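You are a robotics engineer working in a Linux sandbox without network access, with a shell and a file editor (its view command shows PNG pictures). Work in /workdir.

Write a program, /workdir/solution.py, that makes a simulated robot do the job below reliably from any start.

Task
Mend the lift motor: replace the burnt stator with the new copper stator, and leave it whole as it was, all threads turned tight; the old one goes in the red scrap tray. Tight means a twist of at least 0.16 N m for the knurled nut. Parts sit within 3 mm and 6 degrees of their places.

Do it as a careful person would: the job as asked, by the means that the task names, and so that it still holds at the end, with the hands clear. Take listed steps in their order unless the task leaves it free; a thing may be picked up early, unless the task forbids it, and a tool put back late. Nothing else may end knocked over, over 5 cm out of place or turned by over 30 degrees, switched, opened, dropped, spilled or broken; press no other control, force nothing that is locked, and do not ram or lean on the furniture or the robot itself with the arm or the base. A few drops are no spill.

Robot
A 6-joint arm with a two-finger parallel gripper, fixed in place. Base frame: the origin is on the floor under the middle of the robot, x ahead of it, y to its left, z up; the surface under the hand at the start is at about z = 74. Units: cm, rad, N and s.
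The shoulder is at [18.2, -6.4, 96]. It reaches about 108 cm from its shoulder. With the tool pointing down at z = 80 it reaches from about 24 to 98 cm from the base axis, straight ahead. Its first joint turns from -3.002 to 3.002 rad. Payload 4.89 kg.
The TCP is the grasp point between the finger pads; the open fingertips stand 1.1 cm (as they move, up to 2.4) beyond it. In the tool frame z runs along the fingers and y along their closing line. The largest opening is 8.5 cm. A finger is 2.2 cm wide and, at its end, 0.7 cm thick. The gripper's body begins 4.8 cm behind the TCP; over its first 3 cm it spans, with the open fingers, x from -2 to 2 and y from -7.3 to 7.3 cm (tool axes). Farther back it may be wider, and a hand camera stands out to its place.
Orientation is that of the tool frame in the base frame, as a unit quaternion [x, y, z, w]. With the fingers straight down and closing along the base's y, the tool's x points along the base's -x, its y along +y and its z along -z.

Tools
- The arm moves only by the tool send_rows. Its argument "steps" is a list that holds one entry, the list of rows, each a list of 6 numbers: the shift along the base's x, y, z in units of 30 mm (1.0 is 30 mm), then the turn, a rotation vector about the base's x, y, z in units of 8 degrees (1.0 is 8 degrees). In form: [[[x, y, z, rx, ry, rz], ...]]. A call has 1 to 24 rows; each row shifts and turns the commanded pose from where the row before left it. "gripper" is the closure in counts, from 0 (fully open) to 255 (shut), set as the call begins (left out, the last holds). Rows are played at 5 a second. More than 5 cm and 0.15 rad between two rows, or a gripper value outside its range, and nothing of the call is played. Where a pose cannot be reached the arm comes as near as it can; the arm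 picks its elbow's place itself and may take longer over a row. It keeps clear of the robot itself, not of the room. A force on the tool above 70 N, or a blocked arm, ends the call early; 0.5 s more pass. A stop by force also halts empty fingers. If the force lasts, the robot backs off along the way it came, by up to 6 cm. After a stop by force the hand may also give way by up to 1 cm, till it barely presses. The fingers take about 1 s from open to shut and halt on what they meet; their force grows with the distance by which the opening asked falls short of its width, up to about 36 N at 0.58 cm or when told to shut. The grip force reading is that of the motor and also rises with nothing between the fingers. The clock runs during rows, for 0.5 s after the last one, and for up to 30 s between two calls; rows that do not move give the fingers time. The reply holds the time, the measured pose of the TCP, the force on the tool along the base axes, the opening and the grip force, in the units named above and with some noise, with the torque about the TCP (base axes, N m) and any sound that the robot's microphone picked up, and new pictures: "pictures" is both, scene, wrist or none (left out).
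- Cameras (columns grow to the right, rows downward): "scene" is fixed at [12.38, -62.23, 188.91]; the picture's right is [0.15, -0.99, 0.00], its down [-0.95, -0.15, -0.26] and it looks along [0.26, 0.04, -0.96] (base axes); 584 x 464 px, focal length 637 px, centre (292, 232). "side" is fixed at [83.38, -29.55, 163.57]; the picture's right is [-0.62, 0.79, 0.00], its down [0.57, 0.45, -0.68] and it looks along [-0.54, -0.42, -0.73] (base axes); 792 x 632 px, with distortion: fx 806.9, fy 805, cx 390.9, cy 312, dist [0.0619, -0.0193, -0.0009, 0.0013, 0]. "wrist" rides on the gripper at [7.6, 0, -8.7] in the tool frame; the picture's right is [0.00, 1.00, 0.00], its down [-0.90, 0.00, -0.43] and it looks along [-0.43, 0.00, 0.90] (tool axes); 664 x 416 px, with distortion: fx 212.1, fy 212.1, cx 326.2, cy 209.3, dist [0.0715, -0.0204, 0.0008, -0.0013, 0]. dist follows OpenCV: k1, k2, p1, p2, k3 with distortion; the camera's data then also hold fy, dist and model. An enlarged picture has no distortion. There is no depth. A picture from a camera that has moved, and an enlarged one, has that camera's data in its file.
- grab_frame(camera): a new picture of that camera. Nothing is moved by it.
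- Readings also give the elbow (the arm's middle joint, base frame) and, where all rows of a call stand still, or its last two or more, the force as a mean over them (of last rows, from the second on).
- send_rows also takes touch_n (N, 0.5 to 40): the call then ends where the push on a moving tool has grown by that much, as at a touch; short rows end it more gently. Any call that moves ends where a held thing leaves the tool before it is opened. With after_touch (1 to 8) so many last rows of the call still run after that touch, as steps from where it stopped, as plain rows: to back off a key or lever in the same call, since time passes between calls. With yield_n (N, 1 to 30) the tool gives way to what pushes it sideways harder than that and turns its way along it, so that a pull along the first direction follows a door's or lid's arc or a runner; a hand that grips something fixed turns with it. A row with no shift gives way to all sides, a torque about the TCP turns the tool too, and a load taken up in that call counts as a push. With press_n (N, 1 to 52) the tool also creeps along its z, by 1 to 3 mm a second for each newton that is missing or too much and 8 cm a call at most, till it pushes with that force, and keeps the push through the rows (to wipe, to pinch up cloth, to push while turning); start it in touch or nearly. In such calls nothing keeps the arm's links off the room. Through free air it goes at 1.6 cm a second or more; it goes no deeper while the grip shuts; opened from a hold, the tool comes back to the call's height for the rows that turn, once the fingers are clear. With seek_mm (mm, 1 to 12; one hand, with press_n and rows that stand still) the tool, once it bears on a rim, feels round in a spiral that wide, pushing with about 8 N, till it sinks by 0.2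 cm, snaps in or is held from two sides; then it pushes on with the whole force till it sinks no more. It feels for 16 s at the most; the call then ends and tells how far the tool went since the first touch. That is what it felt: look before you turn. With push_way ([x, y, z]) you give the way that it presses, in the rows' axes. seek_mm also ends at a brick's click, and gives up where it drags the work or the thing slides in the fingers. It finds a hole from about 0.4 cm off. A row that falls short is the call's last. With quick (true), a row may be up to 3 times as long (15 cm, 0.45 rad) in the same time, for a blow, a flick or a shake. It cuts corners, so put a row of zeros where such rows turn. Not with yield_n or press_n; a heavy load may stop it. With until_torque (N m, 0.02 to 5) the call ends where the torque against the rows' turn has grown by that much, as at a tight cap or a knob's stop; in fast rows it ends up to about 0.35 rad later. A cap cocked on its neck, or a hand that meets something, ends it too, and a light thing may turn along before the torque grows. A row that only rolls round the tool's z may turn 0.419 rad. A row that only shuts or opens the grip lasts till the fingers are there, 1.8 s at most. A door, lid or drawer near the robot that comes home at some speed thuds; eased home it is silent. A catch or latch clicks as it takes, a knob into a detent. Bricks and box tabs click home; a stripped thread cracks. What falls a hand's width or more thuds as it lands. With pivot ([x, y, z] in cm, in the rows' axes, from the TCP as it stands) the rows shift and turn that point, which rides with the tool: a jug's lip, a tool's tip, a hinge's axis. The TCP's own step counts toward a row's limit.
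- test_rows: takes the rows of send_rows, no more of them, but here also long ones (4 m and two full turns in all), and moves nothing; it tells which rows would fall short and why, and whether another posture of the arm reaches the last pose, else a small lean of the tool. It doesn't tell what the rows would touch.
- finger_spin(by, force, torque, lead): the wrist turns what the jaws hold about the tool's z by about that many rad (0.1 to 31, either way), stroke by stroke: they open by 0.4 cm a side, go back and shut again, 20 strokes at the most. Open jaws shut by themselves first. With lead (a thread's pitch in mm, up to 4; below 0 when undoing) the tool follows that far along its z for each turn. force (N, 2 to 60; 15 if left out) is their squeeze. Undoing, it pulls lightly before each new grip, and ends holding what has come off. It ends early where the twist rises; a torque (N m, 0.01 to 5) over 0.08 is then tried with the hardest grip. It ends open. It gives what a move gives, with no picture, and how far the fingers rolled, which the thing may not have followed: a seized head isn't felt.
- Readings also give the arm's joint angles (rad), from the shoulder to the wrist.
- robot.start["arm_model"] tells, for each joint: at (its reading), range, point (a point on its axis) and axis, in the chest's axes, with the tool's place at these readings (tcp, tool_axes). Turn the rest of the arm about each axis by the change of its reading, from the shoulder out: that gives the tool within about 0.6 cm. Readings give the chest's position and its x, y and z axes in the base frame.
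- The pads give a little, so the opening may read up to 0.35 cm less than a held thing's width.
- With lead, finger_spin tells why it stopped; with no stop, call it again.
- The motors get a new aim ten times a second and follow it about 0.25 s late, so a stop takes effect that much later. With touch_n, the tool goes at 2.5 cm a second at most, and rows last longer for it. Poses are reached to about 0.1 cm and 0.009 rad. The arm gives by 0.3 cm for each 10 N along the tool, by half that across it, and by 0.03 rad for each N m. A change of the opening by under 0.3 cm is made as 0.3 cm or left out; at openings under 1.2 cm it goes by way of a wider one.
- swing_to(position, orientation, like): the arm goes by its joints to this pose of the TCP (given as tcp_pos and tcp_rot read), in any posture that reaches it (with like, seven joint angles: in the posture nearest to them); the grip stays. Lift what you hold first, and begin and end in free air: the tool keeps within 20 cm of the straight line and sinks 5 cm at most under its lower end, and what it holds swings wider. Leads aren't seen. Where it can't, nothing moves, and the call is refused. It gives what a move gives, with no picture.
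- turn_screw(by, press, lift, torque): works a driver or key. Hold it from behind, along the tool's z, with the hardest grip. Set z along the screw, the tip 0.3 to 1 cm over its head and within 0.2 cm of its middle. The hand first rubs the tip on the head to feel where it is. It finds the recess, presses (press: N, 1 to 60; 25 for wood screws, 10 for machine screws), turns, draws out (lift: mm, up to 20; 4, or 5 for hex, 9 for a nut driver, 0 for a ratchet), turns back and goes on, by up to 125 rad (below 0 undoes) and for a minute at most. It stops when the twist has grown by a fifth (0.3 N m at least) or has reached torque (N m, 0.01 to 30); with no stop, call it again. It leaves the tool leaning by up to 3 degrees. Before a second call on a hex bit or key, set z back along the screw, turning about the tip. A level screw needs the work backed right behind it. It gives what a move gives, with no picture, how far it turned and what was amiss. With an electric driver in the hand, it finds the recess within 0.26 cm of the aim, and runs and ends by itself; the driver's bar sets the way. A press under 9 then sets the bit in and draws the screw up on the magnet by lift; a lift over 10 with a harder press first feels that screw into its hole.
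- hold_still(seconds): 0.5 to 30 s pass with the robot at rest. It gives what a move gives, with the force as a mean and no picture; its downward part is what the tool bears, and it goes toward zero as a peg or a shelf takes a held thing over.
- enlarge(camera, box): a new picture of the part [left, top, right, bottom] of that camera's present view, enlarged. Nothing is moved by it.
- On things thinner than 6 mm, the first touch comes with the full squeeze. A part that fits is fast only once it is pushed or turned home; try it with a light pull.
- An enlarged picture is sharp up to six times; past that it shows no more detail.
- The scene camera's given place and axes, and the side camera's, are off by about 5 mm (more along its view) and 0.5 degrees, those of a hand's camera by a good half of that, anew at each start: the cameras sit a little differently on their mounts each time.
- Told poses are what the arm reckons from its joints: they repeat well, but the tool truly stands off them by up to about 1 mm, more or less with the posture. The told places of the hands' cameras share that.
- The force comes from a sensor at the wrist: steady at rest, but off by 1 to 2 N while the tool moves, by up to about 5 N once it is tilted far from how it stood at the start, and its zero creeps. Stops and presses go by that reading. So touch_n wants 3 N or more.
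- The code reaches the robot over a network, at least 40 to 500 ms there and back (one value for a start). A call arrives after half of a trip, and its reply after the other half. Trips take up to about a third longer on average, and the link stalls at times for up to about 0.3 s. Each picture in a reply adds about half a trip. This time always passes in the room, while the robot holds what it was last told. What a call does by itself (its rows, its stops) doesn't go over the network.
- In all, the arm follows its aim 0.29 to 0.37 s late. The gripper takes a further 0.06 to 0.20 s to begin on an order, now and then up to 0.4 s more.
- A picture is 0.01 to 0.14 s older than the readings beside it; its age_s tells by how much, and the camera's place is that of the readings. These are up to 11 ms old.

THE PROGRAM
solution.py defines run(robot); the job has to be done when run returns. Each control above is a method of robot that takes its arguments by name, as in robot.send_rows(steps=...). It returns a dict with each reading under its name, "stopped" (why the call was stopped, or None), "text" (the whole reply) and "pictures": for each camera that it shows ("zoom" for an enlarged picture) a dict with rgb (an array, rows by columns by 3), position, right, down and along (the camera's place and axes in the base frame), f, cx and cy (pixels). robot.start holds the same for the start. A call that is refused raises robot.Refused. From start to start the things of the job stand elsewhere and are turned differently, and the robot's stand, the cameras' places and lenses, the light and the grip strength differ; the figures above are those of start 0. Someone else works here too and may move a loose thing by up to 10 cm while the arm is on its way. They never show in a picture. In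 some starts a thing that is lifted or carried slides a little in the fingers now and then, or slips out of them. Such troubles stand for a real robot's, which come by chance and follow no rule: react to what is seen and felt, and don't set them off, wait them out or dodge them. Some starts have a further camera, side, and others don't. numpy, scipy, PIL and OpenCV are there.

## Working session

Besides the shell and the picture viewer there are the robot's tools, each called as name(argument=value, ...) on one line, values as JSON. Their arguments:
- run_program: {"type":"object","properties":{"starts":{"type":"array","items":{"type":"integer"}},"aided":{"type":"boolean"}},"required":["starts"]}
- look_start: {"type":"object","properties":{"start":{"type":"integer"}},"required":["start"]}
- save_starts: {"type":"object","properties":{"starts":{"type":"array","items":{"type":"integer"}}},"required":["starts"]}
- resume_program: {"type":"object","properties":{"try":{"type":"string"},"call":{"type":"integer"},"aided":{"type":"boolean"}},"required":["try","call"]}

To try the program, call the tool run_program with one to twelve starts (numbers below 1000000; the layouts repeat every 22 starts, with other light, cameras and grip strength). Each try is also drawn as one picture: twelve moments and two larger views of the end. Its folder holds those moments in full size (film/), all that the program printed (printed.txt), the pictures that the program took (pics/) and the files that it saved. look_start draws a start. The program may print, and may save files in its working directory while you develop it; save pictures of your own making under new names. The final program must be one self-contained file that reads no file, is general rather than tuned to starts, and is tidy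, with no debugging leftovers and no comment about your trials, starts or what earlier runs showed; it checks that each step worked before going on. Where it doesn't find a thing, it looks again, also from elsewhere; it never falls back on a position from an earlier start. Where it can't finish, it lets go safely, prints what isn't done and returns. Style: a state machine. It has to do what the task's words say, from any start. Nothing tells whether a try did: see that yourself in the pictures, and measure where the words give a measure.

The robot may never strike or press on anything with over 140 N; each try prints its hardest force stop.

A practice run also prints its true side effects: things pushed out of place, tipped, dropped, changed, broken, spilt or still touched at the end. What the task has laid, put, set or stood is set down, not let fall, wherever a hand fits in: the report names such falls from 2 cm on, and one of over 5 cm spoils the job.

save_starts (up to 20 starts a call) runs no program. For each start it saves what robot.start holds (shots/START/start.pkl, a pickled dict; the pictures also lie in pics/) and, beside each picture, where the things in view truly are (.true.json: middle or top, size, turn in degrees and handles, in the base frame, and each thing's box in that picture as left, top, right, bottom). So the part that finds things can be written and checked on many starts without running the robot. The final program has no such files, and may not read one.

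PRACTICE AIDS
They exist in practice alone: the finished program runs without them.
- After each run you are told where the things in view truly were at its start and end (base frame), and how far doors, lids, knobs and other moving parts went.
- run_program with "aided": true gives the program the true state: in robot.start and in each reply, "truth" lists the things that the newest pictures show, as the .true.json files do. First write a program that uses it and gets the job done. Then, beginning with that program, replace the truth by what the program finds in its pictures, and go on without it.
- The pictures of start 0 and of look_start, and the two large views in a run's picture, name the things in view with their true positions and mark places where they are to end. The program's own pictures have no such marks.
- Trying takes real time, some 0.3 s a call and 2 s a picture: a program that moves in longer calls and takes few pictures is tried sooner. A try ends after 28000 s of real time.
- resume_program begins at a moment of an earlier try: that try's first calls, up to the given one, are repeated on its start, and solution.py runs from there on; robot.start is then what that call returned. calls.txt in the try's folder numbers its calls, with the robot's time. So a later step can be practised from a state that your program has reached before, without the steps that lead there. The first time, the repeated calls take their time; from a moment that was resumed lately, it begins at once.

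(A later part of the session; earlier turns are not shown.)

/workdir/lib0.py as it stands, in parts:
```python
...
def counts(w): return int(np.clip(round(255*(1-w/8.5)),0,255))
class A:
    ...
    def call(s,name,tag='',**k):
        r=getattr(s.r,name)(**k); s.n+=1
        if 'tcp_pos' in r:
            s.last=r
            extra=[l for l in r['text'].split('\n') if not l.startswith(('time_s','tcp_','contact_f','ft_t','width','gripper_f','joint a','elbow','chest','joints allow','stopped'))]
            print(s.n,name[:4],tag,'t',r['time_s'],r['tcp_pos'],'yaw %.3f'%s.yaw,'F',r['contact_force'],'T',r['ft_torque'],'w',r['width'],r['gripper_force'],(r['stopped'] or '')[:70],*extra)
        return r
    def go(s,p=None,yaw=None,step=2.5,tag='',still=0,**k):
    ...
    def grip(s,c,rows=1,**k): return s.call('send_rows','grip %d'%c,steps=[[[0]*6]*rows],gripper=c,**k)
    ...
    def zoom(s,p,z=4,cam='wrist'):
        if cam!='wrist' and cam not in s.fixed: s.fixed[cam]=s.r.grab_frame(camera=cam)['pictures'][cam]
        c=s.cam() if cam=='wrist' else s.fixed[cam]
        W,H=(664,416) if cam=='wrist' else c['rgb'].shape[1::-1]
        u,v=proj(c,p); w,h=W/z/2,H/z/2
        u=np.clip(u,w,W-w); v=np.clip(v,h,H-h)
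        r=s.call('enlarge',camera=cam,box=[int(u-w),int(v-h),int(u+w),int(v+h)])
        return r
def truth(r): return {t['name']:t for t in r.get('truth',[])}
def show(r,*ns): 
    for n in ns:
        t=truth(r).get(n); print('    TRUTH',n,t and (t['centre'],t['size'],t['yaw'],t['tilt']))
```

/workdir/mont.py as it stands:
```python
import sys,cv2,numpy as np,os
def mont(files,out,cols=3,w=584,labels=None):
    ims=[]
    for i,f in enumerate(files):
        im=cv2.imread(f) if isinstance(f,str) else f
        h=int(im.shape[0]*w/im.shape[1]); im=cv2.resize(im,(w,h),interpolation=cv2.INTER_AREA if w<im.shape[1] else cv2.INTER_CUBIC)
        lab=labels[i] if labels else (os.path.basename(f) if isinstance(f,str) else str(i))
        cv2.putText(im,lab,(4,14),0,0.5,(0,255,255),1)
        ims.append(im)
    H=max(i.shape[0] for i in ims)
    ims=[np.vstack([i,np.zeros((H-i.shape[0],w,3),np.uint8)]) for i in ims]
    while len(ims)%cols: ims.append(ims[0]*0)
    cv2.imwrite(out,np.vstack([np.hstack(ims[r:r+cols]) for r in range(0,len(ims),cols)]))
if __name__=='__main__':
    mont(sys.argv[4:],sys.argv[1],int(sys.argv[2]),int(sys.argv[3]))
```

```bash
cd /workdir; cut -c1-150 runs/008_start12/printed.txt | head -24;  python3 mont.py m.png 4 440 $(ls runs/008_start12/pics/*zoom.png | grep -v /000_)
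```

```text
1 hold  t 305.0 [43.01, -75.53, 91.95] yaw 0.002 F [0.0, -0.1, -0.2] T [0.0, 0.02, -0.02] w 8.53 0.1  mean force: [0.04, 0.07, -0.06]
2 send grip 60 t 306.4 [43.01, -75.53, 91.95] yaw 0.002 F [0.2, -0.1, -0.2] T [-0.01, 0.04, -0.01] w 6.51 0.0  mean force: [0.03, 0.1, -0.07]
3 send  t 311.5 [43.02, -75.52, 81.32] yaw -0.008 F [0.1, 0.0, 0.2] T [0.0, 0.0, 0.02] w 6.51 0.1 
4 send grip 255 t 314.0 [43.02, -75.51, 81.31] yaw -0.008 F [0.0, 0.0, 0.0] T [0.01, -0.01, 0.01] w 4.56 42.6  mean force: [-0.08, 0.01, 0.15]
6 send  t 315.7 [43.02, -75.51, 81.5] yaw 0.004 F [0.5, 2.7, -1.2] T [0.04, -0.03, 0.0] w 4.56 42.4  mean force: [0.01, 1.4, -1.22]
7 send  t 317.7 [42.97, -75.51, 82.54] yaw 0.002 F [2.5, 0.3, -1.9] T [-0.03, -0.07, -0.02] w 4.56 42.0  mean force: [2.13, 0.82, -2.41]
8 send  t 320.0 [42.98, -75.51, 84.02] yaw 0.004 F [-0.4, 0.2, -1.8] T [-0.04, -0.07, 0.0] w 4.56 42.3  mean force: [-0.26, 0.05, -1.9]
9 send  t 321.4 [43.01, -75.54, 91.0] yaw -0.006 F [-0.2, 0.0, -1.8] T [0.0, -0.04, -0.01] w 4.56 42.1 
    TRUTH burnt stator ([43.0, -75.6, 89.3], [4.6, 4.6, 2.0], 180.0, 0)
12 send  t 324.6 [24.69, -69.48, 91.06] yaw 0.004 F [0.2, -0.1, -1.6] T [0.02, 0.02, 0.01] w 4.56 42.5 
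13 send  t 326.6 [24.71, -69.52, 78.51] yaw -0.006 F [-0.1, 0.0, -1.5] T [0.0, -0.03, 0.02] w 4.56 42.4 
14 send  t 329.0 [24.73, -69.5, 77.12] yaw -0.006 F [-0.1, -0.5, 0.4] T [0.05, -0.02, 0.02] w 4.56 42.0 stopped in row 8: the force on the tool change
15 send grip 75 t 330.4 [24.73, -69.5, 77.12] yaw -0.006 F [-0.1, 0.0, 0.6] T [0.0, -0.03, 0.02] w 6.01 0.0  mean force: [-0.13, -0.15, 0.37]
16 send  t 332.4 [24.65, -69.42, 91.97] yaw 0.004 F [-0.2, -0.3, -0.3] T [0.06, -0.04, 0.0] w 6.01 0.0 
    TRUTH burnt stator ([24.7, -69.5, 75.4], [4.6, 4.6, 2.0], 180.0, 0)
18 send  t 335.1 [42.97, -75.51, 91.94] yaw 0.004 F [-0.6, -0.1, -0.3] T [-0.01, -0.1, 0.0] w 6.01 0.1 
20 send  t 338.3 [50.73, -78.35, 92.1] yaw -1.303 F [-0.5, -0.1, -0.1] T [0.02, -0.08, 0.0] w 6.51 0.2  out of reach, approached as far as the arm can
21 send  t 340.7 [51.13, -78.29, 91.91] yaw -2.253 F [-0.2, -0.3, -0.2] T [0.03, -0.03, 0.0] w 6.51 0.2  out of reach, approached as far as the arm ca
22 send  t 342.1 [51.99, -78.79, 86.01] yaw -2.253 F [-0.3, -0.1, 0.2] T [0.0, -0.06, 0.0] w 6.51 0.1 
24 send  t 346.9 [52.02, -78.81, 76.73] yaw -2.253 F [-0.6, 0.2, 0.1] T [0.02, -0.08, -0.01] w 6.51 0.1 
25 send grip 255 t 349.0 [51.98, -78.84, 77.04] yaw -2.253 F [-0.1, 0.7, 5.3] T [0.02, 0.07, -0.01] w 4.56 41.9  mean force: [-0.82, 0.63, 4.51]
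    TRUTH copper stator ([52.0, -78.8, 75.0], [4.6, 4.6, 2.0], 81.0, 0)
27 send  t 351.3 [51.91, -78.64, 88.34] yaw -2.253 F [-0.3, -0.5, -2.0] T [0.07, -0.06, 0.01] w 4.56 41.8  out of reach, approached as far as the arm 
    TRUTH copper stator ([51.9, -78.6, 86.3], [4.6, 4.6, 2.0], 81.0, 0)
```

View /workdir/m.png

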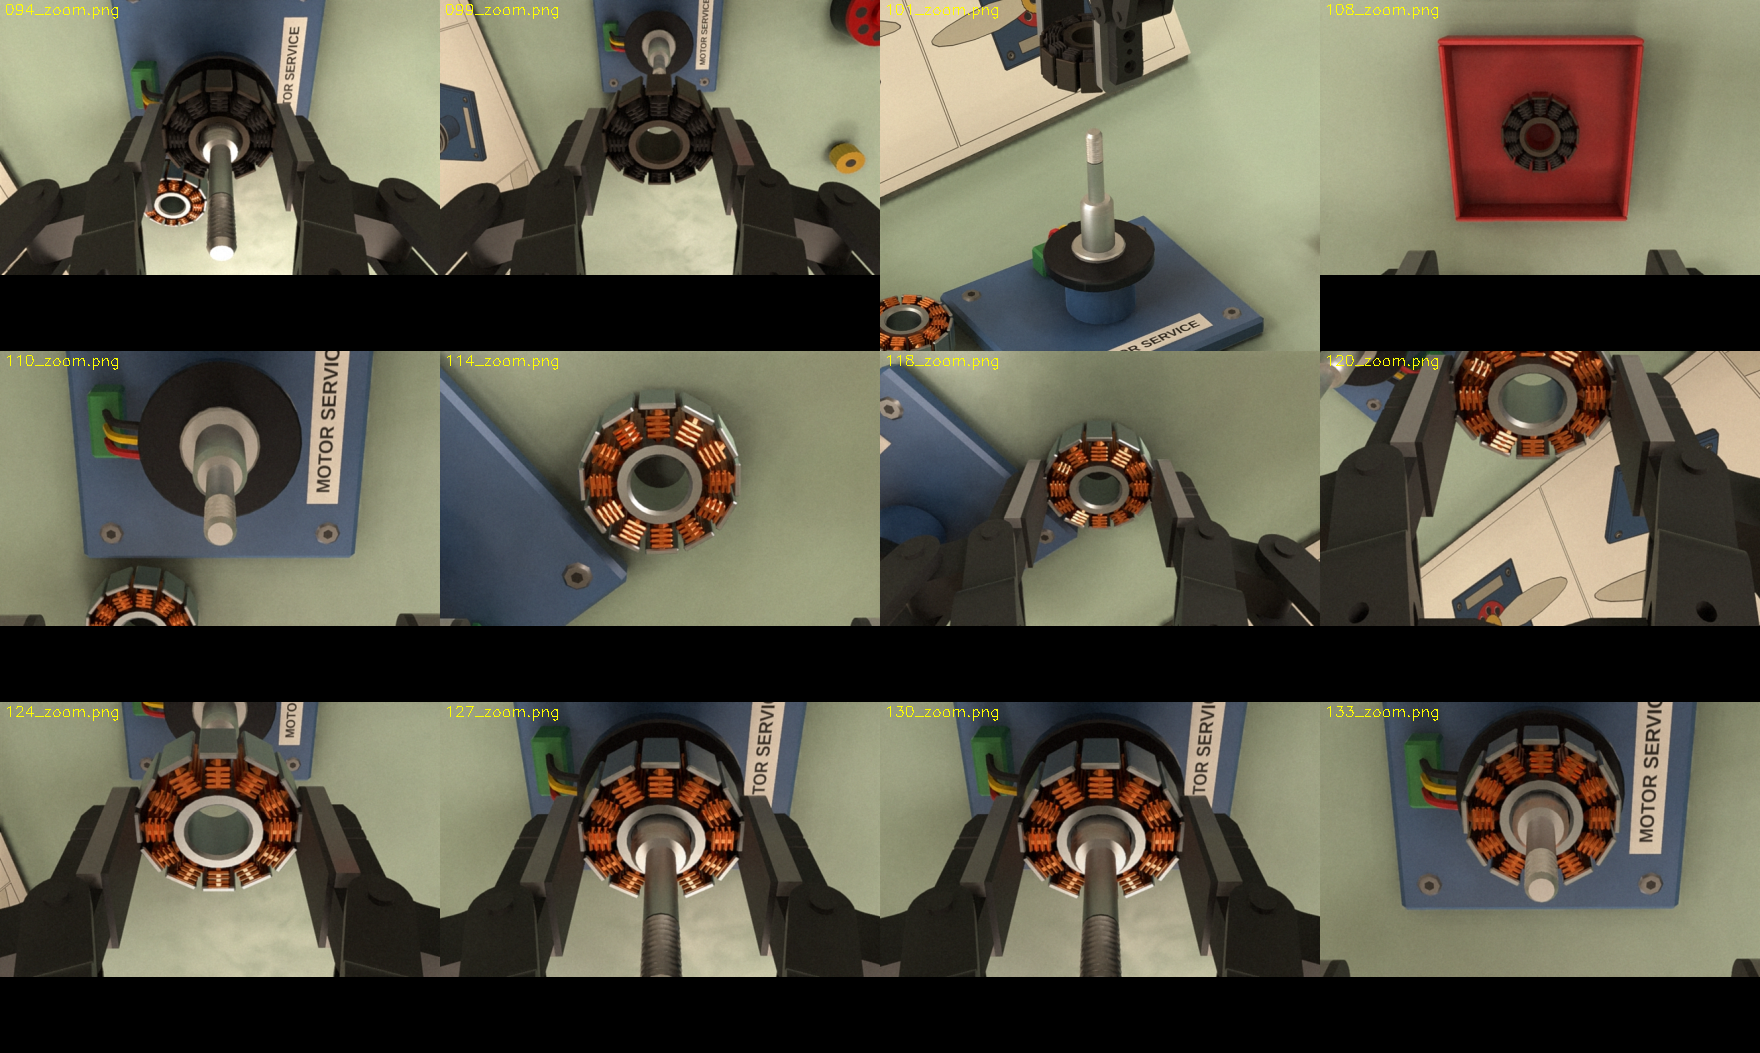

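```bash
cd /workdir; cat > e5.py <<'E'
def run(robot):
    a=A(robot)
    a.call('hold_still',seconds=0.5)
    m=np.array([43,-75.5,85.8]); X,Y=m[:2]
    bx,by=40.9,-57.5
    a.go([bx,by,92],0,gripper=0); a.go([bx,by,76.9],0,step=1.5); a.grip(255,3); a.go([bx,by,90.5],0); a.go([X,Y,90.5],0); a.go([X,Y,89],0)
    r=a.zoom([X,Y,89.5],2); show(r,'motor bell')
    a.go([X,Y,80.8],0,step=0.5,touch_n=5); a.go(still=3);r=a.zoom([X,Y,82],2); show(r,'motor bell')
    a.grip(0); a.go([X,Y,92],0); r=a.zoom([X,Y,82],5); show(r,'motor bell')
    px,py=43,-45.5
    a.go([px,py,92],0,gripper=counts(4.5)); a.go([px,py,76.6],0,step=1.5); a.grip(255,3); a.go([px,py,90.5],0); a.go([X,Y,90.5],0); a.go([X,Y,89],0)
    r=a.zoom([X,Y,87.6],3); show(r,'lift propeller')
    a.go([X,Y,84],0,step=0.5,touch_n=5); a.go(still=3);r=a.zoom([X,Y,83.6],3); show(r,'lift propeller')
    a.grip(counts(4.5)); a.go([X,Y,92],0); r=a.zoom([X,Y,83.6],5); show(r,'lift propeller')
    nx,ny=56.9,-55.5
    a.go([nx,ny,92],0); a.go([nx,ny,77.1],0,step=1.5); a.grip(255,3); a.go([nx,ny,90.5],0); a.go([X,Y,90.5],0); a.go([X,Y,89.5],0)
    r=a.zoom([X,Y,88.6],3); show(r,'knurled nut')
    a.go([X,Y,86.5],0,step=0.25,touch_n=4); a.go(still=3);r=a.zoom([X,Y,86.6],3); show(r,'knurled nut')
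    for i in range(5):
        r=a.call('finger_spin',by=31,force=25,torque=0.25,lead=1.25)
        r2=a.zoom(m,3); show(r2,'knurled nut','lift propeller')
        if r['stopped']: break
    print(r['text'])
E
cat lib0.py e5.py > solution.py;  cat runs/008_start12/calls.txt | tail -3
```

```text
110 369.0 s send_rows
111 370.8 s send_rows
112 371.0 s enlarge
```

resume_program(try="runs/008_start12", call=111, aided=true)

```text
start 12: the program ran to its end; ended at 600 s after 43 calls; force stops 0; side effects: none; picture: runs/009_start12/film.png
truly, at the start (base frame, cm): copper stator middle [52.0, -78.8, 75.0], turned 82.0 degrees; motor bell middle [43.0, -75.5, 80.5], turned 180.0 degrees; lift propeller middle [43.0, -75.5, 82.9], turned 180.0 degrees; knurled nut middle [43.0, -75.5, 84.7], turned 180.0 degrees; red scrap tray top [24.7, -69.5, 74.4], turned -180.0 degrees
truly, at the end (base frame, cm): copper stator middle [43.0, -75.5, 79.6], turned -149.0 degrees; motor bell middle [43.0, -75.5, 80.5], turned 179.0 degrees; lift propeller middle [43.0, -75.5, 82.9], turned 177.0 degrees; knurled nut middle [43.0, -75.5, 84.7], turned -73.0 degrees; burnt stator middle [24.7, -69.5, 75.4], turned 180.0 degrees; red scrap tray top [24.7, -69.5, 74.4], turned -180.0 degrees; scrap tray middle [24.7, -69.5, 75.2], turned -180.0 degrees; leaflet middle [48.0, -100.3, 87.3], turned -172.0 degrees
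t 422.8 [56.9, -55.55, 77.11] yaw -0.000 F [-0.1, 0.1, -0.1] T [-0.01, -0.02, 0.02] w 4.5 0.1 
30 send grip 255 t 424.8 [56.89, -55.54, 77.11] yaw -0.000 F [0.1, -0.1, 0.1] T [-0.02, -0.01, 0.02] w 2.94 42.9  mean force: [0.04, -0.01, 0.25]
31 send  t 426.8 [56.88, -55.48, 90.5] yaw -0.000 F [0.3, 0.2, -0.7] T [-0.02, 0.02, -0.01] w 2.94 42.6 
32 send  t 429.7 [42.98, -75.41, 90.49] yaw -0.000 F [-0.1, 0.3, -0.2] T [-0.05, -0.01, 0.0] w 2.94 42.9 
33 send  t 430.7 [42.98, -75.53, 89.52] yaw 0.000 F [-0.1, -0.2, -0.3] T [0.04, -0.03, 0.0] w 2.94 42.7 
    TRUTH knurled nut ([43.0, -75.5, 87.5], [3.0, 3.0, 2.2], -81.0, 0)
35 send  t 433.8 [42.98, -75.48, 87.51] yaw 0.000 F [-0.5, 0.2, 0.3] T [-0.05, -0.06, 0.01] w 2.94 42.7 stopped in row 11: the force on the tool changed by as much as was ask
36 send  t 435.5 [42.98, -75.48, 87.51] yaw 0.000 F [-0.5, 0.4, 0.2] T [-0.08, -0.09, 0.02] w 2.94 43.1  mean force: [-0.44, 0.13, 0.13]
    TRUTH knurled nut ([43.0, -75.5, 85.5], [3.0, 3.0, 2.2], -80.0, 0)
38 fing  t 504.8 [42.97, -75.47, 87.29] yaw 2.452 F [0.1, -0.4, -0.1] T [0.07, 0.0, 0.0] w 4.4 0.2  mean force: [-0.18, -0.17, -0.36] fingers rolled: 19.548 strokes: 7
    TRUTH knurled nut ([43.0, -75.5, 85.1], [3.0, 3.0, 2.2], -116.0, 0)
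    TRUTH lift propeller ([43.0, -75.5, 82.9], [25.2, 2.9, 1.4], 177.0, 0)
40 fing  t 571.3 [43.05, -75.47, 87.02] yaw 2.454 F [0.1, 0.2, -0.1] T [-0.03, 0.02, 0.01] w 4.4 0.0  mean force: [-0.01, 0.19, -0.31] fingers rolled: 15.708 strokes: 6
    TRUTH knurled nut ([43.0, -75.5, 84.8], [3.0, 3.0, 2.2], 65.0, 0)
    TRUTH lift propeller ([43.0, -75.5, 82.9], [25.2, 2.9, 1.4], 177.0, 0)
42 fing  t 599.9 [43.04, -75.47, 87.02] yaw -2.555 F [-0.1, 0.0, -0.2] T [0.0, -0.01, 0.0] w 4.4 0.1 the twist at the wrist rose to the torque asked for mean force: [-0.18, 0.07, -0.3] fingers rolled: 2.531 strokes: 3
    TRUTH knurled nut ([43.0, -75.5, 84.7], [3.0, 3.0, 2.2], -73.0, 0)
    TRUTH lift propeller ([43.0, -75.5, 82.9], [25.2, 2.9, 1.4], 177.0, 0)
time_s: 599.9
tcp_pos: [43.04, -75.47, 87.02]
tcp_rot: [0.957, 0.289, 0.001, 0.001]
contact_force: [-0.1, 0.0, -0.2]
mean force: [-0.18, 0.07, -0.3]
ft_torque: [0.0, -0.01, 0.0]
width: 4.4
gripper_force: 0.1
joint angles: [-1.276, 0.962, 0.0, 0.843, 1.806, 1.569, 1.279]
elbow: [16.79, -33.08, 120.28]
chest position: [0.02, -0.0, 96.01]
chest axes: [[1.0, 0.0, 0.0], [0.0, 1.0, 0.0], [0.0, 0.0, 1.0]]
fingers rolled: 2.531
strokes: 3
stopped: the twist at the wrist rose to the torque asked for
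```

```bash
cd /workdir; cut -c1-150 runs/009_start12/printed.txt | grep -E -A2 "TRUTH|stopped in" | head -34;  python3 mont.py m.png 4 440 $(ls runs/009_start12/pics/*zoom.png | grep -v /000_)
```

```text
    TRUTH motor bell ([43.1, -75.6, 87.8], [5.7, 5.7, 3.4], 180.0, 0)
9 send  t 388.4 [43.03, -75.53, 85.26] yaw 0.000 F [-0.4, 0.3, -1.4] T [-0.04, -0.07, 0.0] w 5.67 41.3 stopped in row 10: the force on the tool change
10 send  t 390.0 [43.03, -75.53, 85.3] yaw 0.000 F [-0.2, 0.1, -1.5] T [-0.02, -0.04, -0.01] w 5.67 41.5  mean force: [-0.2, 0.26, -1.55]
    TRUTH motor bell ([43.1, -75.5, 84.1], [5.7, 5.7, 3.4], 180.0, 0)
12 send grip 0 t 391.9 [43.03, -75.53, 85.3] yaw 0.000 F [-0.4, 0.4, -0.4] T [-0.04, -0.08, 0.0] w 8.53 0.1  mean force: [-0.21, 0.34, -0.71]
13 send  t 393.5 [43.03, -75.45, 92.02] yaw 0.000 F [-0.1, 0.2, -0.5] T [-0.03, -0.04, -0.01] w 8.53 0.0 
    TRUTH motor bell ([43.0, -75.5, 80.5], [5.7, 5.7, 3.4], 179.0, 0)
15 send  t 397.0 [43.03, -45.46, 91.95] yaw 0.000 F [-0.1, 0.3, -0.2] T [-0.03, -0.03, 0.0] w 4.53 0.0 
16 send  t 400.0 [43.04, -45.47, 76.55] yaw -0.000 F [-0.7, 0.0, 0.0] T [-0.01, -0.1, 0.02] w 4.53 0.0 
--
    TRUTH lift propeller ([42.9, -75.6, 87.2], [25.2, 2.9, 1.4], 178.0, 0)
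22 send  t 411.7 [43.03, -75.52, 84.78] yaw -0.000 F [-0.6, -0.1, 0.7] T [0.0, -0.1, 0.0] w 2.39 42.8 stopped in row 11: the force on the tool changed
23 send  t 413.4 [43.03, -75.52, 84.78] yaw -0.000 F [-0.4, -0.1, 0.1] T [0.02, -0.06, 0.01] w 2.39 42.5  mean force: [-0.48, -0.02, 0.11]
    TRUTH lift propeller ([43.0, -75.5, 82.9], [25.2, 2.9, 1.4], 177.0, 0)
25 send grip 120 t 415.1 [43.03, -75.52, 84.78] yaw -0.000 F [-0.7, 0.1, -0.1] T [-0.02, -0.11, 0.01] w 4.5 0.0  mean force: [-0.44, -0.03, -0.01]
26 send  t 416.8 [43.01, -75.51, 91.99] yaw -0.000 F [-0.5, 0.2, -0.4] T [-0.04, -0.09, 0.0] w 4.5 0.0 
    TRUTH lift propeller ([43.0, -75.5, 82.9], [25.2, 2.9, 1.4], 177.0, 0)
28 send  t 419.9 [56.88, -55.49, 92.01] yaw -0.000 F [-0.2, 0.3, -0.2] T [-0.04, -0.05, -0.01] w 4.5 0.0 
29 send  t 422.8 [56.9, -55.55, 77.11] yaw -0.000 F [-0.1, 0.1, -0.1] T [-0.01, -0.02, 0.02] w 4.5 0.1 
--
    TRUTH knurled nut ([43.0, -75.5, 87.5], [3.0, 3.0, 2.2], -81.0, 0)
35 send  t 433.8 [42.98, -75.48, 87.51] yaw 0.000 F [-0.5, 0.2, 0.3] T [-0.05, -0.06, 0.01] w 2.94 42.7 stopped in row 11: the force on the tool chang
36 send  t 435.5 [42.98, -75.48, 87.51] yaw 0.000 F [-0.5, 0.4, 0.2] T [-0.08, -0.09, 0.02] w 2.94 43.1  mean force: [-0.44, 0.13, 0.13]
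    TRUTH knurled nut ([43.0, -75.5, 85.5], [3.0, 3.0, 2.2], -80.0, 0)
38 fing  t 504.8 [42.97, -75.47, 87.29] yaw 2.452 F [0.1, -0.4, -0.1] T [0.07, 0.0, 0.0] w 4.4 0.2  mean force: [-0.18, -0.17, -0.36] fingers rolled: 
    TRUTH knurled nut ([43.0, -75.5, 85.1], [3.0, 3.0, 2.2], -116.0, 0)
    TRUTH lift propeller ([43.0, -75.5, 82.9], [25.2, 2.9, 1.4], 177.0, 0)
40 fing  t 571.3 [43.05, -75.47, 87.02] yaw 2.454 F [0.1, 0.2, -0.1] T [-0.03, 0.02, 0.01] w 4.4 0.0  mean force: [-0.01, 0.19, -0.31] fingers rolled:
    TRUTH knurled nut ([43.0, -75.5, 84.8], [3.0, 3.0, 2.2], 65.0, 0)
    TRUTH lift propeller ([43.0, -75.5, 82.9], [25.2, 2.9, 1.4], 177.0, 0)
42 fing  t 599.9 [43.04, -75.47, 87.02] yaw -2.555 F [-0.1, 0.0, -0.2] T [0.0, -0.01, 0.0] w 4.4 0.1 the twist at the wrist rose to the torque asked f
    TRUTH knurled nut ([43.0, -75.5, 84.7], [3.0, 3.0, 2.2], -73.0, 0)
    TRUTH lift propeller ([43.0, -75.5, 82.9], [25.2, 2.9, 1.4], 177.0, 0)
time_s: 599.9
```

View /workdir/m.png

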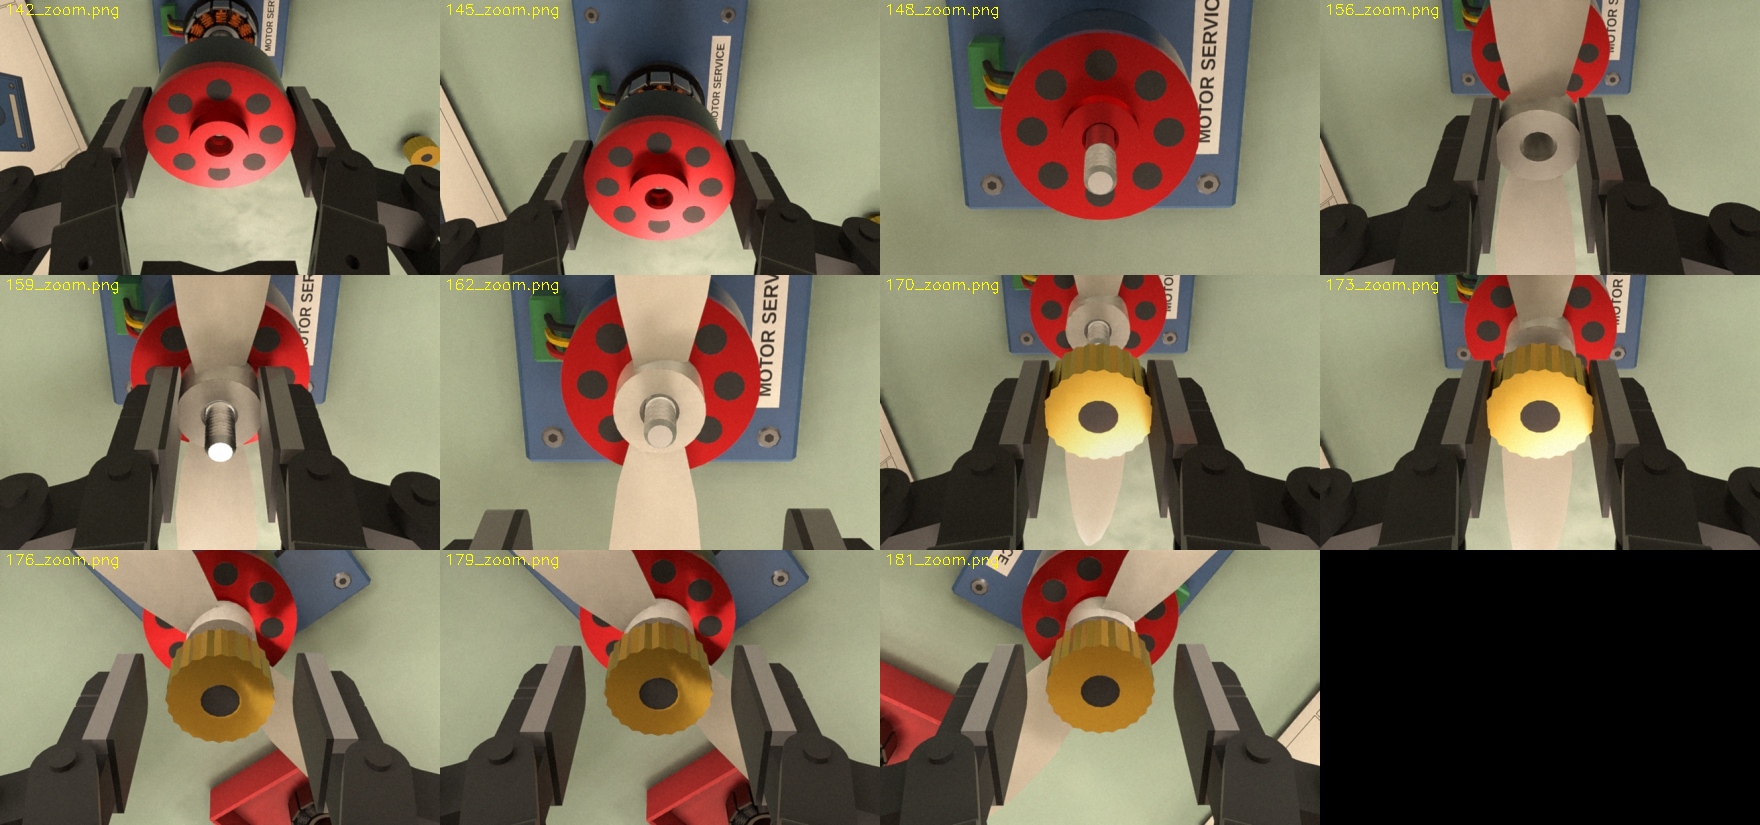

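```bash
cd /workdir; cat > e6.py <<'E'
def run(robot):
    a=A(robot)
    a.call('hold_still',seconds=0.5)
    def q(row,still=3,**k):
        r=robot.send_rows(steps=[[row]+[[0]*6]*still],**k); a.last=r
        return r
    a.grip(255,3)
    def turn(d):
        r=q([0,0,0,0,0,d/math.radians(8)])
        t=truth(r)
        print('turn %.3f yaw %.3f Tz %.2f'%(d,a.yaw,r['ft_torque'][2]),r['contact_force'],t['knurled nut']['yaw'],t['lift propeller']['yaw'],r['stopped'],[l for l in r['text'].split('\n') if 'sound' in l or 'heard' in l])
    for i in range(12): turn(0.04)
    for i in range(22): turn(-0.04)
    a.grip(0)
    a.go([43,-75.5,92])
    for row in [[0,0,0],[1,0,0],[-1,0,0],[0,1,0],[0,-1,0],[0,0,1],[0,0,-1],[.01,0,0],[.01,0,0],[.01,0,0],[.01,0,0],[-.01,0,0],[-.01,0,0],[-.01,0,0],[-.01,0,0],[0,.01,0],[0,.01,0],[0,.01,0],[0,-.01,0],[0,-.01,0],[0,-.01,0],[0,0,-.3],[0,0,-.3],[0,0,-.3],[0,0,-.3]]:
        r=q([v/3*3 for v in row]+[0,0,0],0); print(row,r['tcp_pos'],r['tcp_rot'])
E
cat lib0.py e6.py > solution.py;  cat runs/009_start12/calls.txt | tail -3
```

```text
152 571.5 s enlarge
153 599.9 s finger_spin
154 600.0 s enlarge
```

resume_program(try="runs/009_start12", call=153, aided=true)

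```text
start 12: the program ran to its end; ended at 688 s after 63 calls; force stops 0; side effects: none; picture: runs/010_start12/film.png
truly, at the start (base frame, cm): copper stator middle [52.0, -78.8, 75.0], turned 82.0 degrees; motor bell middle [43.0, -75.5, 80.5], turned 180.0 degrees; lift propeller middle [43.0, -75.5, 82.9], turned 180.0 degrees; knurled nut middle [43.0, -75.5, 84.7], turned 180.0 degrees; red scrap tray top [24.7, -69.5, 74.4], turned -180.0 degrees
truly, at the end (base frame, cm): copper stator middle [43.0, -75.5, 79.6], turned -149.0 degrees; motor bell middle [43.0, -75.5, 80.5], turned 179.0 degrees; lift propeller middle [43.0, -75.5, 82.9], turned 177.0 degrees; knurled nut middle [43.0, -75.5, 84.7], turned -81.0 degrees; burnt stator middle [24.7, -69.5, 75.4], turned 180.0 degrees; red scrap tray top [24.7, -69.5, 74.4], turned -180.0 degrees; scrap tray middle [24.7, -69.5, 75.2], turned -180.0 degrees; leaflet middle [48.0, -100.3, 87.3], turned -172.0 degrees
0.3, -0.2, 0.0] -73.0 177.0 None []
turn -0.040 yaw -2.626 Tz 0.29 [-0.5, 0.3, 0.2] -75.0 177.0 None []
turn -0.040 yaw -2.661 Tz 0.28 [-0.4, 0.4, -0.2] -77.0 177.0 None []
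turn -0.040 yaw -2.704 Tz 0.26 [0.3, -0.4, -0.1] -80.0 177.0 None []
turn -0.040 yaw -2.745 Tz 0.34 [-0.6, 0.9, 0.1] -82.0 177.0 None []
turn -0.040 yaw -2.780 Tz 0.48 [-0.2, 0.5, 0.0] -82.0 177.0 None []
turn -0.040 yaw -2.816 Tz 0.57 [-0.4, 0.9, -0.5] -82.0 177.0 None []
turn -0.040 yaw -2.859 Tz 0.48 [-0.8, 0.3, -0.1] -82.0 177.0 None []
turn -0.040 yaw -2.903 Tz 0.43 [-0.3, 0.2, -0.3] -82.0 177.0 None []
turn -0.040 yaw -2.939 Tz 0.38 [-0.1, 0.7, -0.2] -82.0 177.0 None []
3 send grip 0 t 660.5 [43.06, -75.49, 87.0] yaw -2.951 F [-0.1, 0.5, 0.0] T [-0.07, 0.0, 0.0] w 8.53 0.1  mean force: [-0.01, 0.57, -0.03]
4 send  t 662.0 [42.96, -75.49, 92.03] yaw -2.951 F [-0.1, 0.6, -0.3] T [-0.06, -0.01, -0.01] w 8.53 0.2 
[0, 0, 0] [42.95, -75.5, 92.02] [0.995, 0.095, 0.001, 0.001]
[1, 0, 0] [45.96, -75.45, 92.02] [0.995, 0.095, 0.0, 0.001]
[-1, 0, 0] [42.97, -75.44, 92.09] [0.995, 0.095, 0.002, 0.002]
[0, 1, 0] [42.95, -72.42, 92.05] [0.995, 0.095, 0.001, 0.002]
[0, -1, 0] [42.94, -75.43, 92.02] [0.995, 0.095, 0.001, 0.0]
[0, 0, 1] [42.94, -75.48, 95.01] [0.995, 0.095, 0.001, 0.001]
[0, 0, -1] [42.96, -75.5, 91.99] [0.995, 0.095, 0.001, 0.001]
[0.01, 0, 0] [42.96, -75.5, 92.01] [0.995, 0.095, 0.001, 0.001]
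[0.01, 0, 0] [43.03, -75.54, 92.01] [0.995, 0.095, 0.001, 0.001]
[0.01, 0, 0] [43.04, -75.54, 92.01] [0.995, 0.095, 0.001, 0.001]
[0.01, 0, 0] [43.08, -75.43, 92.0] [0.995, 0.095, 0.001, 0.001]
[-0.01, 0, 0] [43.08, -75.43, 92.0] [0.995, 0.095, 0.001, 0.001]
[-0.01, 0, 0] [43.08, -75.43, 92.0] [0.995, 0.095, 0.001, 0.001]
[-0.01, 0, 0] [42.96, -75.47, 92.03] [0.995, 0.095, 0.001, 0.001]
[-0.01, 0, 0] [42.95, -75.47, 92.02] [0.995, 0.095, 0.001, 0.001]
[0, 0.01, 0] [42.95, -75.47, 92.02] [0.995, 0.095, 0.001, 0.001]
[0, 0.01, 0] [42.95, -75.47, 92.02] [0.995, 0.095, 0.001, 0.001]
[0, 0.01, 0] [43.0, -75.4, 92.01] [0.995, 0.095, 0.001, 0.001]
[0, -0.01, 0] [42.97, -75.45, 92.01] [0.995, 0.095, 0.001, 0.001]
[0, -0.01, 0] [42.97, -75.46, 92.01] [0.995, 0.095, 0.001, 0.001]
[0, -0.01, 0] [42.97, -75.45, 92.01] [0.995, 0.095, 0.001, 0.001]
[0, 0, -0.3] [42.97, -75.48, 91.12] [0.995, 0.095, 0.001, 0.001]
[0, 0, -0.3] [42.94, -75.49, 90.2] [0.995, 0.095, 0.001, 0.001]
[0, 0, -0.3] [42.96, -75.46, 89.31] [0.995, 0.095, 0.001, 0.001]
[0, 0, -0.3] [42.97, -75.47, 88.42] [0.995, 0.095, 0.001, 0.001]
```

```bash
cd /workdir; cut -c1-130 runs/010_start12/printed.txt | head -16
```

```text
1 hold  t 601.0 [43.01, -75.5, 87.02] yaw -2.555 F [-0.4, 0.2, -0.3] T [-0.02, -0.06, 0.0] w 4.4 0.1  mean force: [-0.25, 0.1, -0.
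2 send grip 255 t 603.0 [43.01, -75.5, 87.03] yaw -2.555 F [-0.2, -0.2, -0.2] T [0.04, -0.03, -0.01] w 2.91 42.9  mean force: [-0.
turn 0.040 yaw -2.524 Tz -0.23 [0.2, 0.3, 0.1] -71.0 177.0 None []
turn 0.040 yaw -2.480 Tz -0.22 [-0.4, -0.1, -0.3] -68.0 177.0 None []
turn 0.040 yaw -2.439 Tz -0.19 [-0.4, 0.2, -0.4] -66.0 177.0 None []
turn 0.040 yaw -2.399 Tz -0.14 [0.1, 0.4, -0.1] -64.0 177.0 None []
turn 0.040 yaw -2.358 Tz -0.13 [-0.2, 0.1, -0.1] -61.0 177.0 None []
turn 0.040 yaw -2.314 Tz -0.09 [-0.3, 0.0, 0.0] -59.0 177.0 None []
turn 0.040 yaw -2.277 Tz -0.07 [-0.2, 0.2, -0.2] -57.0 177.0 None []
turn 0.040 yaw -2.237 Tz -0.04 [-0.1, 0.4, 0.0] -54.0 177.0 None []
turn 0.040 yaw -2.197 Tz -0.03 [0.0, 0.0, 0.2] -52.0 177.0 None []
turn 0.040 yaw -2.154 Tz -0.03 [0.1, -0.2, -0.3] -50.0 177.0 None []
turn 0.040 yaw -2.115 Tz -0.02 [0.1, -0.3, 0.1] -47.0 177.0 None []
turn 0.040 yaw -2.074 Tz -0.02 [0.2, 0.3, -0.1] -45.0 177.0 None []
turn -0.040 yaw -2.110 Tz 0.03 [-0.2, 0.1, -0.6] -47.0 177.0 None []
turn -0.040 yaw -2.156 Tz 0.02 [0.0, 0.3, -0.5] -50.0 177.0 None []
```

```bash
cd /workdir; cut -c1-130 runs/010_start12/printed.txt | sed -n 17,28p; python3 - <<'E'
import pickle,numpy as np
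for i in (0,12,19):
    s=pickle.load(open(f'shots/{i}/start.pkl','rb')); m=s['arm_model']
    P=np.array(m['point']);A=np.array(m['axis'])
    print(np.linalg.norm(P[3]-P[1]),np.linalg.norm(np.cross(P[4]-P[3],A[1])),(P[5]-P[1])@A[1],(P[1]-P[0])@A[1],(np.array(m['tcp'])-P[0])@A[1],np.linalg.norm(P[6]-P[5]),m['tcp'][2]-P[5][2],m['range'])
E
```

```text
turn -0.040 yaw -2.190 Tz 0.02 [-0.3, 0.0, -0.1] -52.0 177.0 None []
turn -0.040 yaw -2.235 Tz 0.04 [-0.2, 0.5, 0.1] -54.0 177.0 None []
turn -0.040 yaw -2.271 Tz 0.06 [0.0, 0.6, -0.1] -56.0 177.0 None []
turn -0.040 yaw -2.312 Tz 0.09 [-0.1, 0.7, 0.1] -58.0 177.0 None []
turn -0.040 yaw -2.347 Tz 0.09 [-0.5, 0.7, 0.0] -61.0 177.0 None []
turn -0.040 yaw -2.390 Tz 0.11 [-0.5, 0.4, 0.2] -63.0 177.0 None []
turn -0.040 yaw -2.431 Tz 0.17 [-0.6, 0.0, 0.2] -65.0 177.0 None []
turn -0.040 yaw -2.467 Tz 0.19 [0.0, 0.3, -0.2] -67.0 177.0 None []
turn -0.040 yaw -2.509 Tz 0.19 [-0.3, 0.1, 0.0] -69.0 177.0 None []
turn -0.040 yaw -2.545 Tz 0.22 [-0.5, 0.9, 0.3] -71.0 177.0 None []
turn -0.040 yaw -2.582 Tz 0.24 [-0.3, -0.2, 0.0] -73.0 177.0 None []
turn -0.040 yaw -2.626 Tz 0.29 [-0.5, 0.3, 0.2] -75.0 177.0 None []
44.47198219103799 39.197754625163775 -0.3980560000000006 13.798713000000001 13.416288000000002 14.139091201346714 -24.189999999999998 [[-2.96706, 2.96706], [-1.65806, 1.95477], [0.0, 0.0], [0.03491, 2.86234], [-1.15192, 4.76475], [-2.96706, 2.96706], [-3.05433, 3.05433]]
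44.47519870669495 39.19537512428068 -0.40721799999999897 13.803531999999999 13.399907 14.134645379350697 -24.200000000000003 [[-2.96706, 2.96706], [-1.65806, 1.95477], [0.0, 0.0], [0.03491, 2.86234], [-1.15192, 4.76475], [-2.96706, 2.96706], [-3.05433, 3.05433]]
44.476919857382214 39.20330938949235 -0.4070150000000004 13.804022999999999 13.419889000000001 14.149024701370761 -24.22 [[-2.96706, 2.96706], [-1.65806, 1.95477], [0.0, 0.0], [0.03491, 2.86234], [-1.15192, 4.76475], [-2.96706, 2.96706], [-3.05433, 3.05433]]
```

```bash
mkdir -p /workdir/src; cd /workdir/src; cat > arm0.py <<'E'
import math, json, pickle
import numpy as np, cv2
from scipy.spatial.transform import Rotation as Rot
DOWN = Rot.from_quat([0, 1, 0, 0])
def wrap(a, p=2*math.pi): return (a + p/2) % p - p/2
def attitude(yaw, lean=0.0): return Rot.from_euler('ZY', [yaw, lean]) * DOWN
def tip(w): return math.sqrt(5.75**2-(w/2-0.55)**2)-3.3
def counts(w): return int(np.clip(round(255*(1-w/8.5)),0,255))
class Arm:
    def __init__(s, robot):
        s.robot = robot; s.now = robot.start; s.n=0; s.rebase(); s.truth={}; s.log=[]
        s.take(robot.start,'start')
    def take(s,r,tag):
        for t in r.get('truth',[]): s.truth[t['name']]=t
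        s.log.append(dict(n=s.n,tag=tag,r={k:v for k,v in r.items() if k!='pictures'},pics={c:{k:v for k,v in p.items() if k!='rgb'} for c,p in r.get('pictures',{}).items()}))
    pos = property(lambda s: np.array(s.now['tcp_pos'], float))
    rot = property(lambda s: Rot.from_quat(s.now['tcp_rot']))
    def rebase(s):
        s.aim, s.aim_rot, s.k = s.pos, s.rot, 1
        q = s.now['joint angles']; y = s.rot.as_matrix()[:, 1]
        near = q[0]-q[6]; s.yaw = near + wrap(math.atan2(-y[0], y[1]) - near)
        s.lean = math.asin(-(s.rot.as_matrix()[:2,2] @ [math.cos(s.yaw), math.sin(s.yaw)]))
    def call(s, name, tag='', **k):
        r = getattr(s.robot, name)(**k); s.n+=1; s.take(r,tag)
        if 'tcp_pos' in r:
            s.now = r
            extra=[l for l in r['text'].split('\n') if not l.startswith(('time_s','tcp_','contact_f','ft_t','width','gripper_f','joint a','elbow','chest','joints allow','stopped','mean f'))]
            print(s.n,name[:4],tag,'t',r['time_s'],r['tcp_pos'],'F',r['contact_force'],'w',r['width'],(r['stopped'] or '')[:90],*extra)
        return r
    def posture(s, pos, yaw, lean=0.0):
        m = attitude(yaw, lean).as_matrix(); a = m[:, 2]
        w = np.array(pos) - 24.2*a - [6, 0, 96]
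        j1 = math.atan2(w[1], w[0]) - math.asin(13.4/np.hypot(*w[:2]))
        n = np.array([-math.sin(j1), math.cos(j1), 0]); u = np.cross(n, a); u /= np.linalg.norm(u)
        return np.linalg.norm(w + 10*u - 13.4*n), j1, math.atan2(np.cross(u, m[:, 0]) @ a, u @ m[:, 0])
    def move(s, pos=None, yaw=None, lean=None, step=2.5, still=0, tag='', **opt):
        p0, y0, l0 = s.aim.copy(), s.yaw, s.lean
        p1 = p0 if pos is None else np.array(pos, float)
        y1 = y0 if yaw is None else s.posture(p1, yaw, l0 if lean is None else lean)[1]
        if yaw is not None: y1 += wrap(yaw - y1)
        l1 = l0 if lean is None else lean
        d = p1-p0
        n = max(1, math.ceil(np.linalg.norm(d)/step), math.ceil(math.hypot(y1-y0, l1-l0)/0.13))
        rows, prev = [], s.aim_rot
        for i in range(1, n+1):
            R = attitude(y0+(y1-y0)*i/n, l0+(l1-l0)*i/n)
            rows.append([float(v) for v in np.r_[d/n/3, (R*prev.inv()).as_rotvec()/math.radians(8)]]); prev = R
        rows += [[0.0]*6]*still
        for i in range(0, len(rows), 24):
            r = s.call('send_rows', tag, steps=[rows[i:i+24]], **opt)
            if r['stopped'] or 'out of reach' in r['text']:
                s.rebase(); return r
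        s.k += 1; w = max(1/s.k, 0.15)
        s.aim = p1 + w*(s.pos-p1); s.aim_rot = Rot.from_rotvec(w*(s.rot*prev.inv()).as_rotvec())*prev
        s.yaw, s.lean = y1, l1
        return r
    def grip(s, w, rows=1): return s.call('send_rows','grip', steps=[[[0]*6]*rows], gripper=counts(w))
    def zoom(s, p, z, tag):
        R=s.rot.as_matrix(); d=R.T@(np.array(p)-s.pos)-[7.6,0,-8.7]
        x,y,zz=d[1],d@[-.9035,0,-.4285],d@[-.4285,0,.9035]
        u,v=326+212.1*x/zz,209+212.1*y/zz; w,h=332/z,208/z
        u=np.clip(u,w,664-w); v=np.clip(v,h,416-h)
        r=s.call('enlarge',tag,camera='wrist',box=[int(u-w),int(v-h),int(u+w),int(v+h)])
        im=r['pictures']['zoom']['rgb']; s.log[-1]['png']=cv2.imencode('.png',im[...,::-1])[1]
        return r
E
cat > aided.py <<'E'
P={'knurled nut':(2.2,3.0,0.65),'lift propeller':(1.4,2.4,-0.05),'motor bell':(3.4,5.7,0.8),'burnt stator':(2.0,4.6,0.4),'copper stator':(2.0,4.6,0.4)}
def run(robot):
    a=Arm(robot)
    try: job(a)
    except Exception as e:
        import traceback; traceback.print_exc()
    pickle.dump(a.log,open('log.pkl','wb'))
def job(a):
    C=lambda n: np.array(a.truth[n]['centre'],float)
    def rel(n,tag):
        t=a.truth[n]; print('   REL',tag,n,np.round(a.rot.inv().apply(C(n)-a.pos),2),t['yaw'],t['tilt'],t['centre'])
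    m=C('knurled nut'); X,Y=m[:2]
    y0=wrap(math.radians(a.truth['lift propeller']['yaw'])-a.posture(m,0)[1],math.pi)+a.posture(m,0)[1]
    j1=a.posture(m,0)[1]; top=m+[0,0,1.1]
    a.move([a.pos[0],a.pos[1],max(a.pos[2],98)]); a.move([X,Y,98],j1,step=4); a.zoom(top,4,'cal')
    for dy,z in ((1.6,92),(-1.6,92),(0,89)):
        a.move([X,Y,z],j1+dy); a.zoom(top,5,'cal')
    a.grip(4.5); a.move([X,Y,86.6],step=1,touch_n=8); a.zoom(top,4,'cal')
    for i in range(5):
        r=a.call('finger_spin',by=-31,force=25,torque=0.6,lead=-1.25)
        if r['stopped']: break
    a.rebase()
    e=np.array([math.cos(y0),math.sin(y0)]); nn=np.array([-e[1],e[0]])
    if nn@(np.array([6,0])-m[:2])<0: nn=-nn
    spots={'knurled nut':m[:2]+21*nn+e*6,'lift propeller':m[:2]+31*nn,'motor bell':m[:2]+21*nn-e*5}
    def held(n,tag):
        r=a.zoom(C(n)+[0,0,P[n][0]/2],3 if P[n][1]>4 else 4,'held '+n); rel(n,tag)
        return a.now['width']>1.5
    def pick(n,yaw,lean=0):
        h,w,ft=P[n]
        for k in range(3):
            a.move([*a.aim[:2],max(a.aim[2],89)]); 
            c=C(n); zz=c[2]-h/2+ft+tip(w)
            while True:
                c=C(n); a.move([c[0],c[1],max(a.aim[2],89)],yaw,lean,gripper=counts(min(8.5,w+2)),step=3)
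                a.move([c[0],c[1],max(zz+7,89 if c[2]>78 else 0)]); a.zoom(c+[0,0,h/2],4,'look '+n)
                if np.linalg.norm(C(n)-c)<0.2: break
                print('   MOVED',n,c,C(n))
            a.move([c[0],c[1],zz],step=1.5,touch_n=8); a.grip(0,3)
            if held(n,'grasp'): return
            a.grip(8.5)
    def down(n,xy,z):
        a.move([*a.aim[:2],90.5],step=1.2); 
        if not held(n,'lifted'): return False
        a.move([*xy,90.5],step=2); off=a.pos[2]-C(n)[2]+P[n][0]/2
        if not held(n,'carried'): return False
        a.move([*xy,z+off+1],step=2); a.move([*xy,z+off-1],step=0.3,touch_n=3); a.grip(min(8.5,P[n][1]+1.5)); rel(n,'down'); a.move([*xy,89]); return True
    def mount(n,z,yaw):
        a.move([*a.aim[:2],90.5],step=1.2)
        if not held(n,'lifted'): return False
        a.move([X,Y,90.5],yaw,step=2)
        if not held(n,'carried'): return False
        d=C(n)-a.pos; off=-d[2]+P[n][0]/2
        a.move([X-d[0],Y-d[1],85.9+off]); a.move([X-d[0],Y-d[1],z+off-0.5],step=0.4,touch_n=8); rel(n,'mounted')
        if a.pos[2]-off>z+0.3 and n!='knurled nut':
            a.call('send_rows','seek',steps=[[[0]*6]*3],press_n=10,seek_mm=4); a.rebase(); rel(n,'sought')
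        if n!='knurled nut': a.grip(min(8.5,P[n][1]+1.5)); a.move([X,Y,91]); a.zoom([X,Y,z+P[n][0]],4,'seated '+n)
        return True
    n='knurled nut'; held(n,'off'); a.move([*a.aim[:2],90.5],step=1.2); a.move(yaw=j1)
    while not down(n,spots[n],74): pick(n,y0)
    for n in ('lift propeller','motor bell'):
        pick(n,y0)
        while not down(n,spots[n],74): pick(n,y0)
    a.move([X,Y,91],y0); a.zoom([X,Y,80.6],4,'find')
    n='burnt stator'; pick(n,y0); tr=np.array(a.truth['red scrap tray']['top'])
    while not down(n,tr[:2],74.4): pick(n,y0)
    print('   TRAY',tr,a.truth['red scrap tray'])
    for n,z in (('copper stator',78.6),('motor bell',78.8),('lift propeller',82.2),('knurled nut',84.4)):
        for k in range(3):
            yw=y0
            if n=='copper stator':
                d=C(n)[:2]-m[:2]
                yw=y0 if abs(d@e)>abs(d@nn) and d@e<0 else y0+math.pi if abs(d@e)>abs(d@nn) else j1
                if abs(wrap(yw-j1))>2.9: yw=y0
            pick(n,yw)
            if mount(n,z,y0): break
    for i in range(5):
        r=a.call('finger_spin',by=31,force=25,torque=0.28,lead=1.25)
        if r['stopped']: break
    a.rebase(); a.move([X,Y,93]); a.zoom(top,4,'end')
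E
cat arm0.py aided.py > ../solution.py
```

```text
(no output)
```

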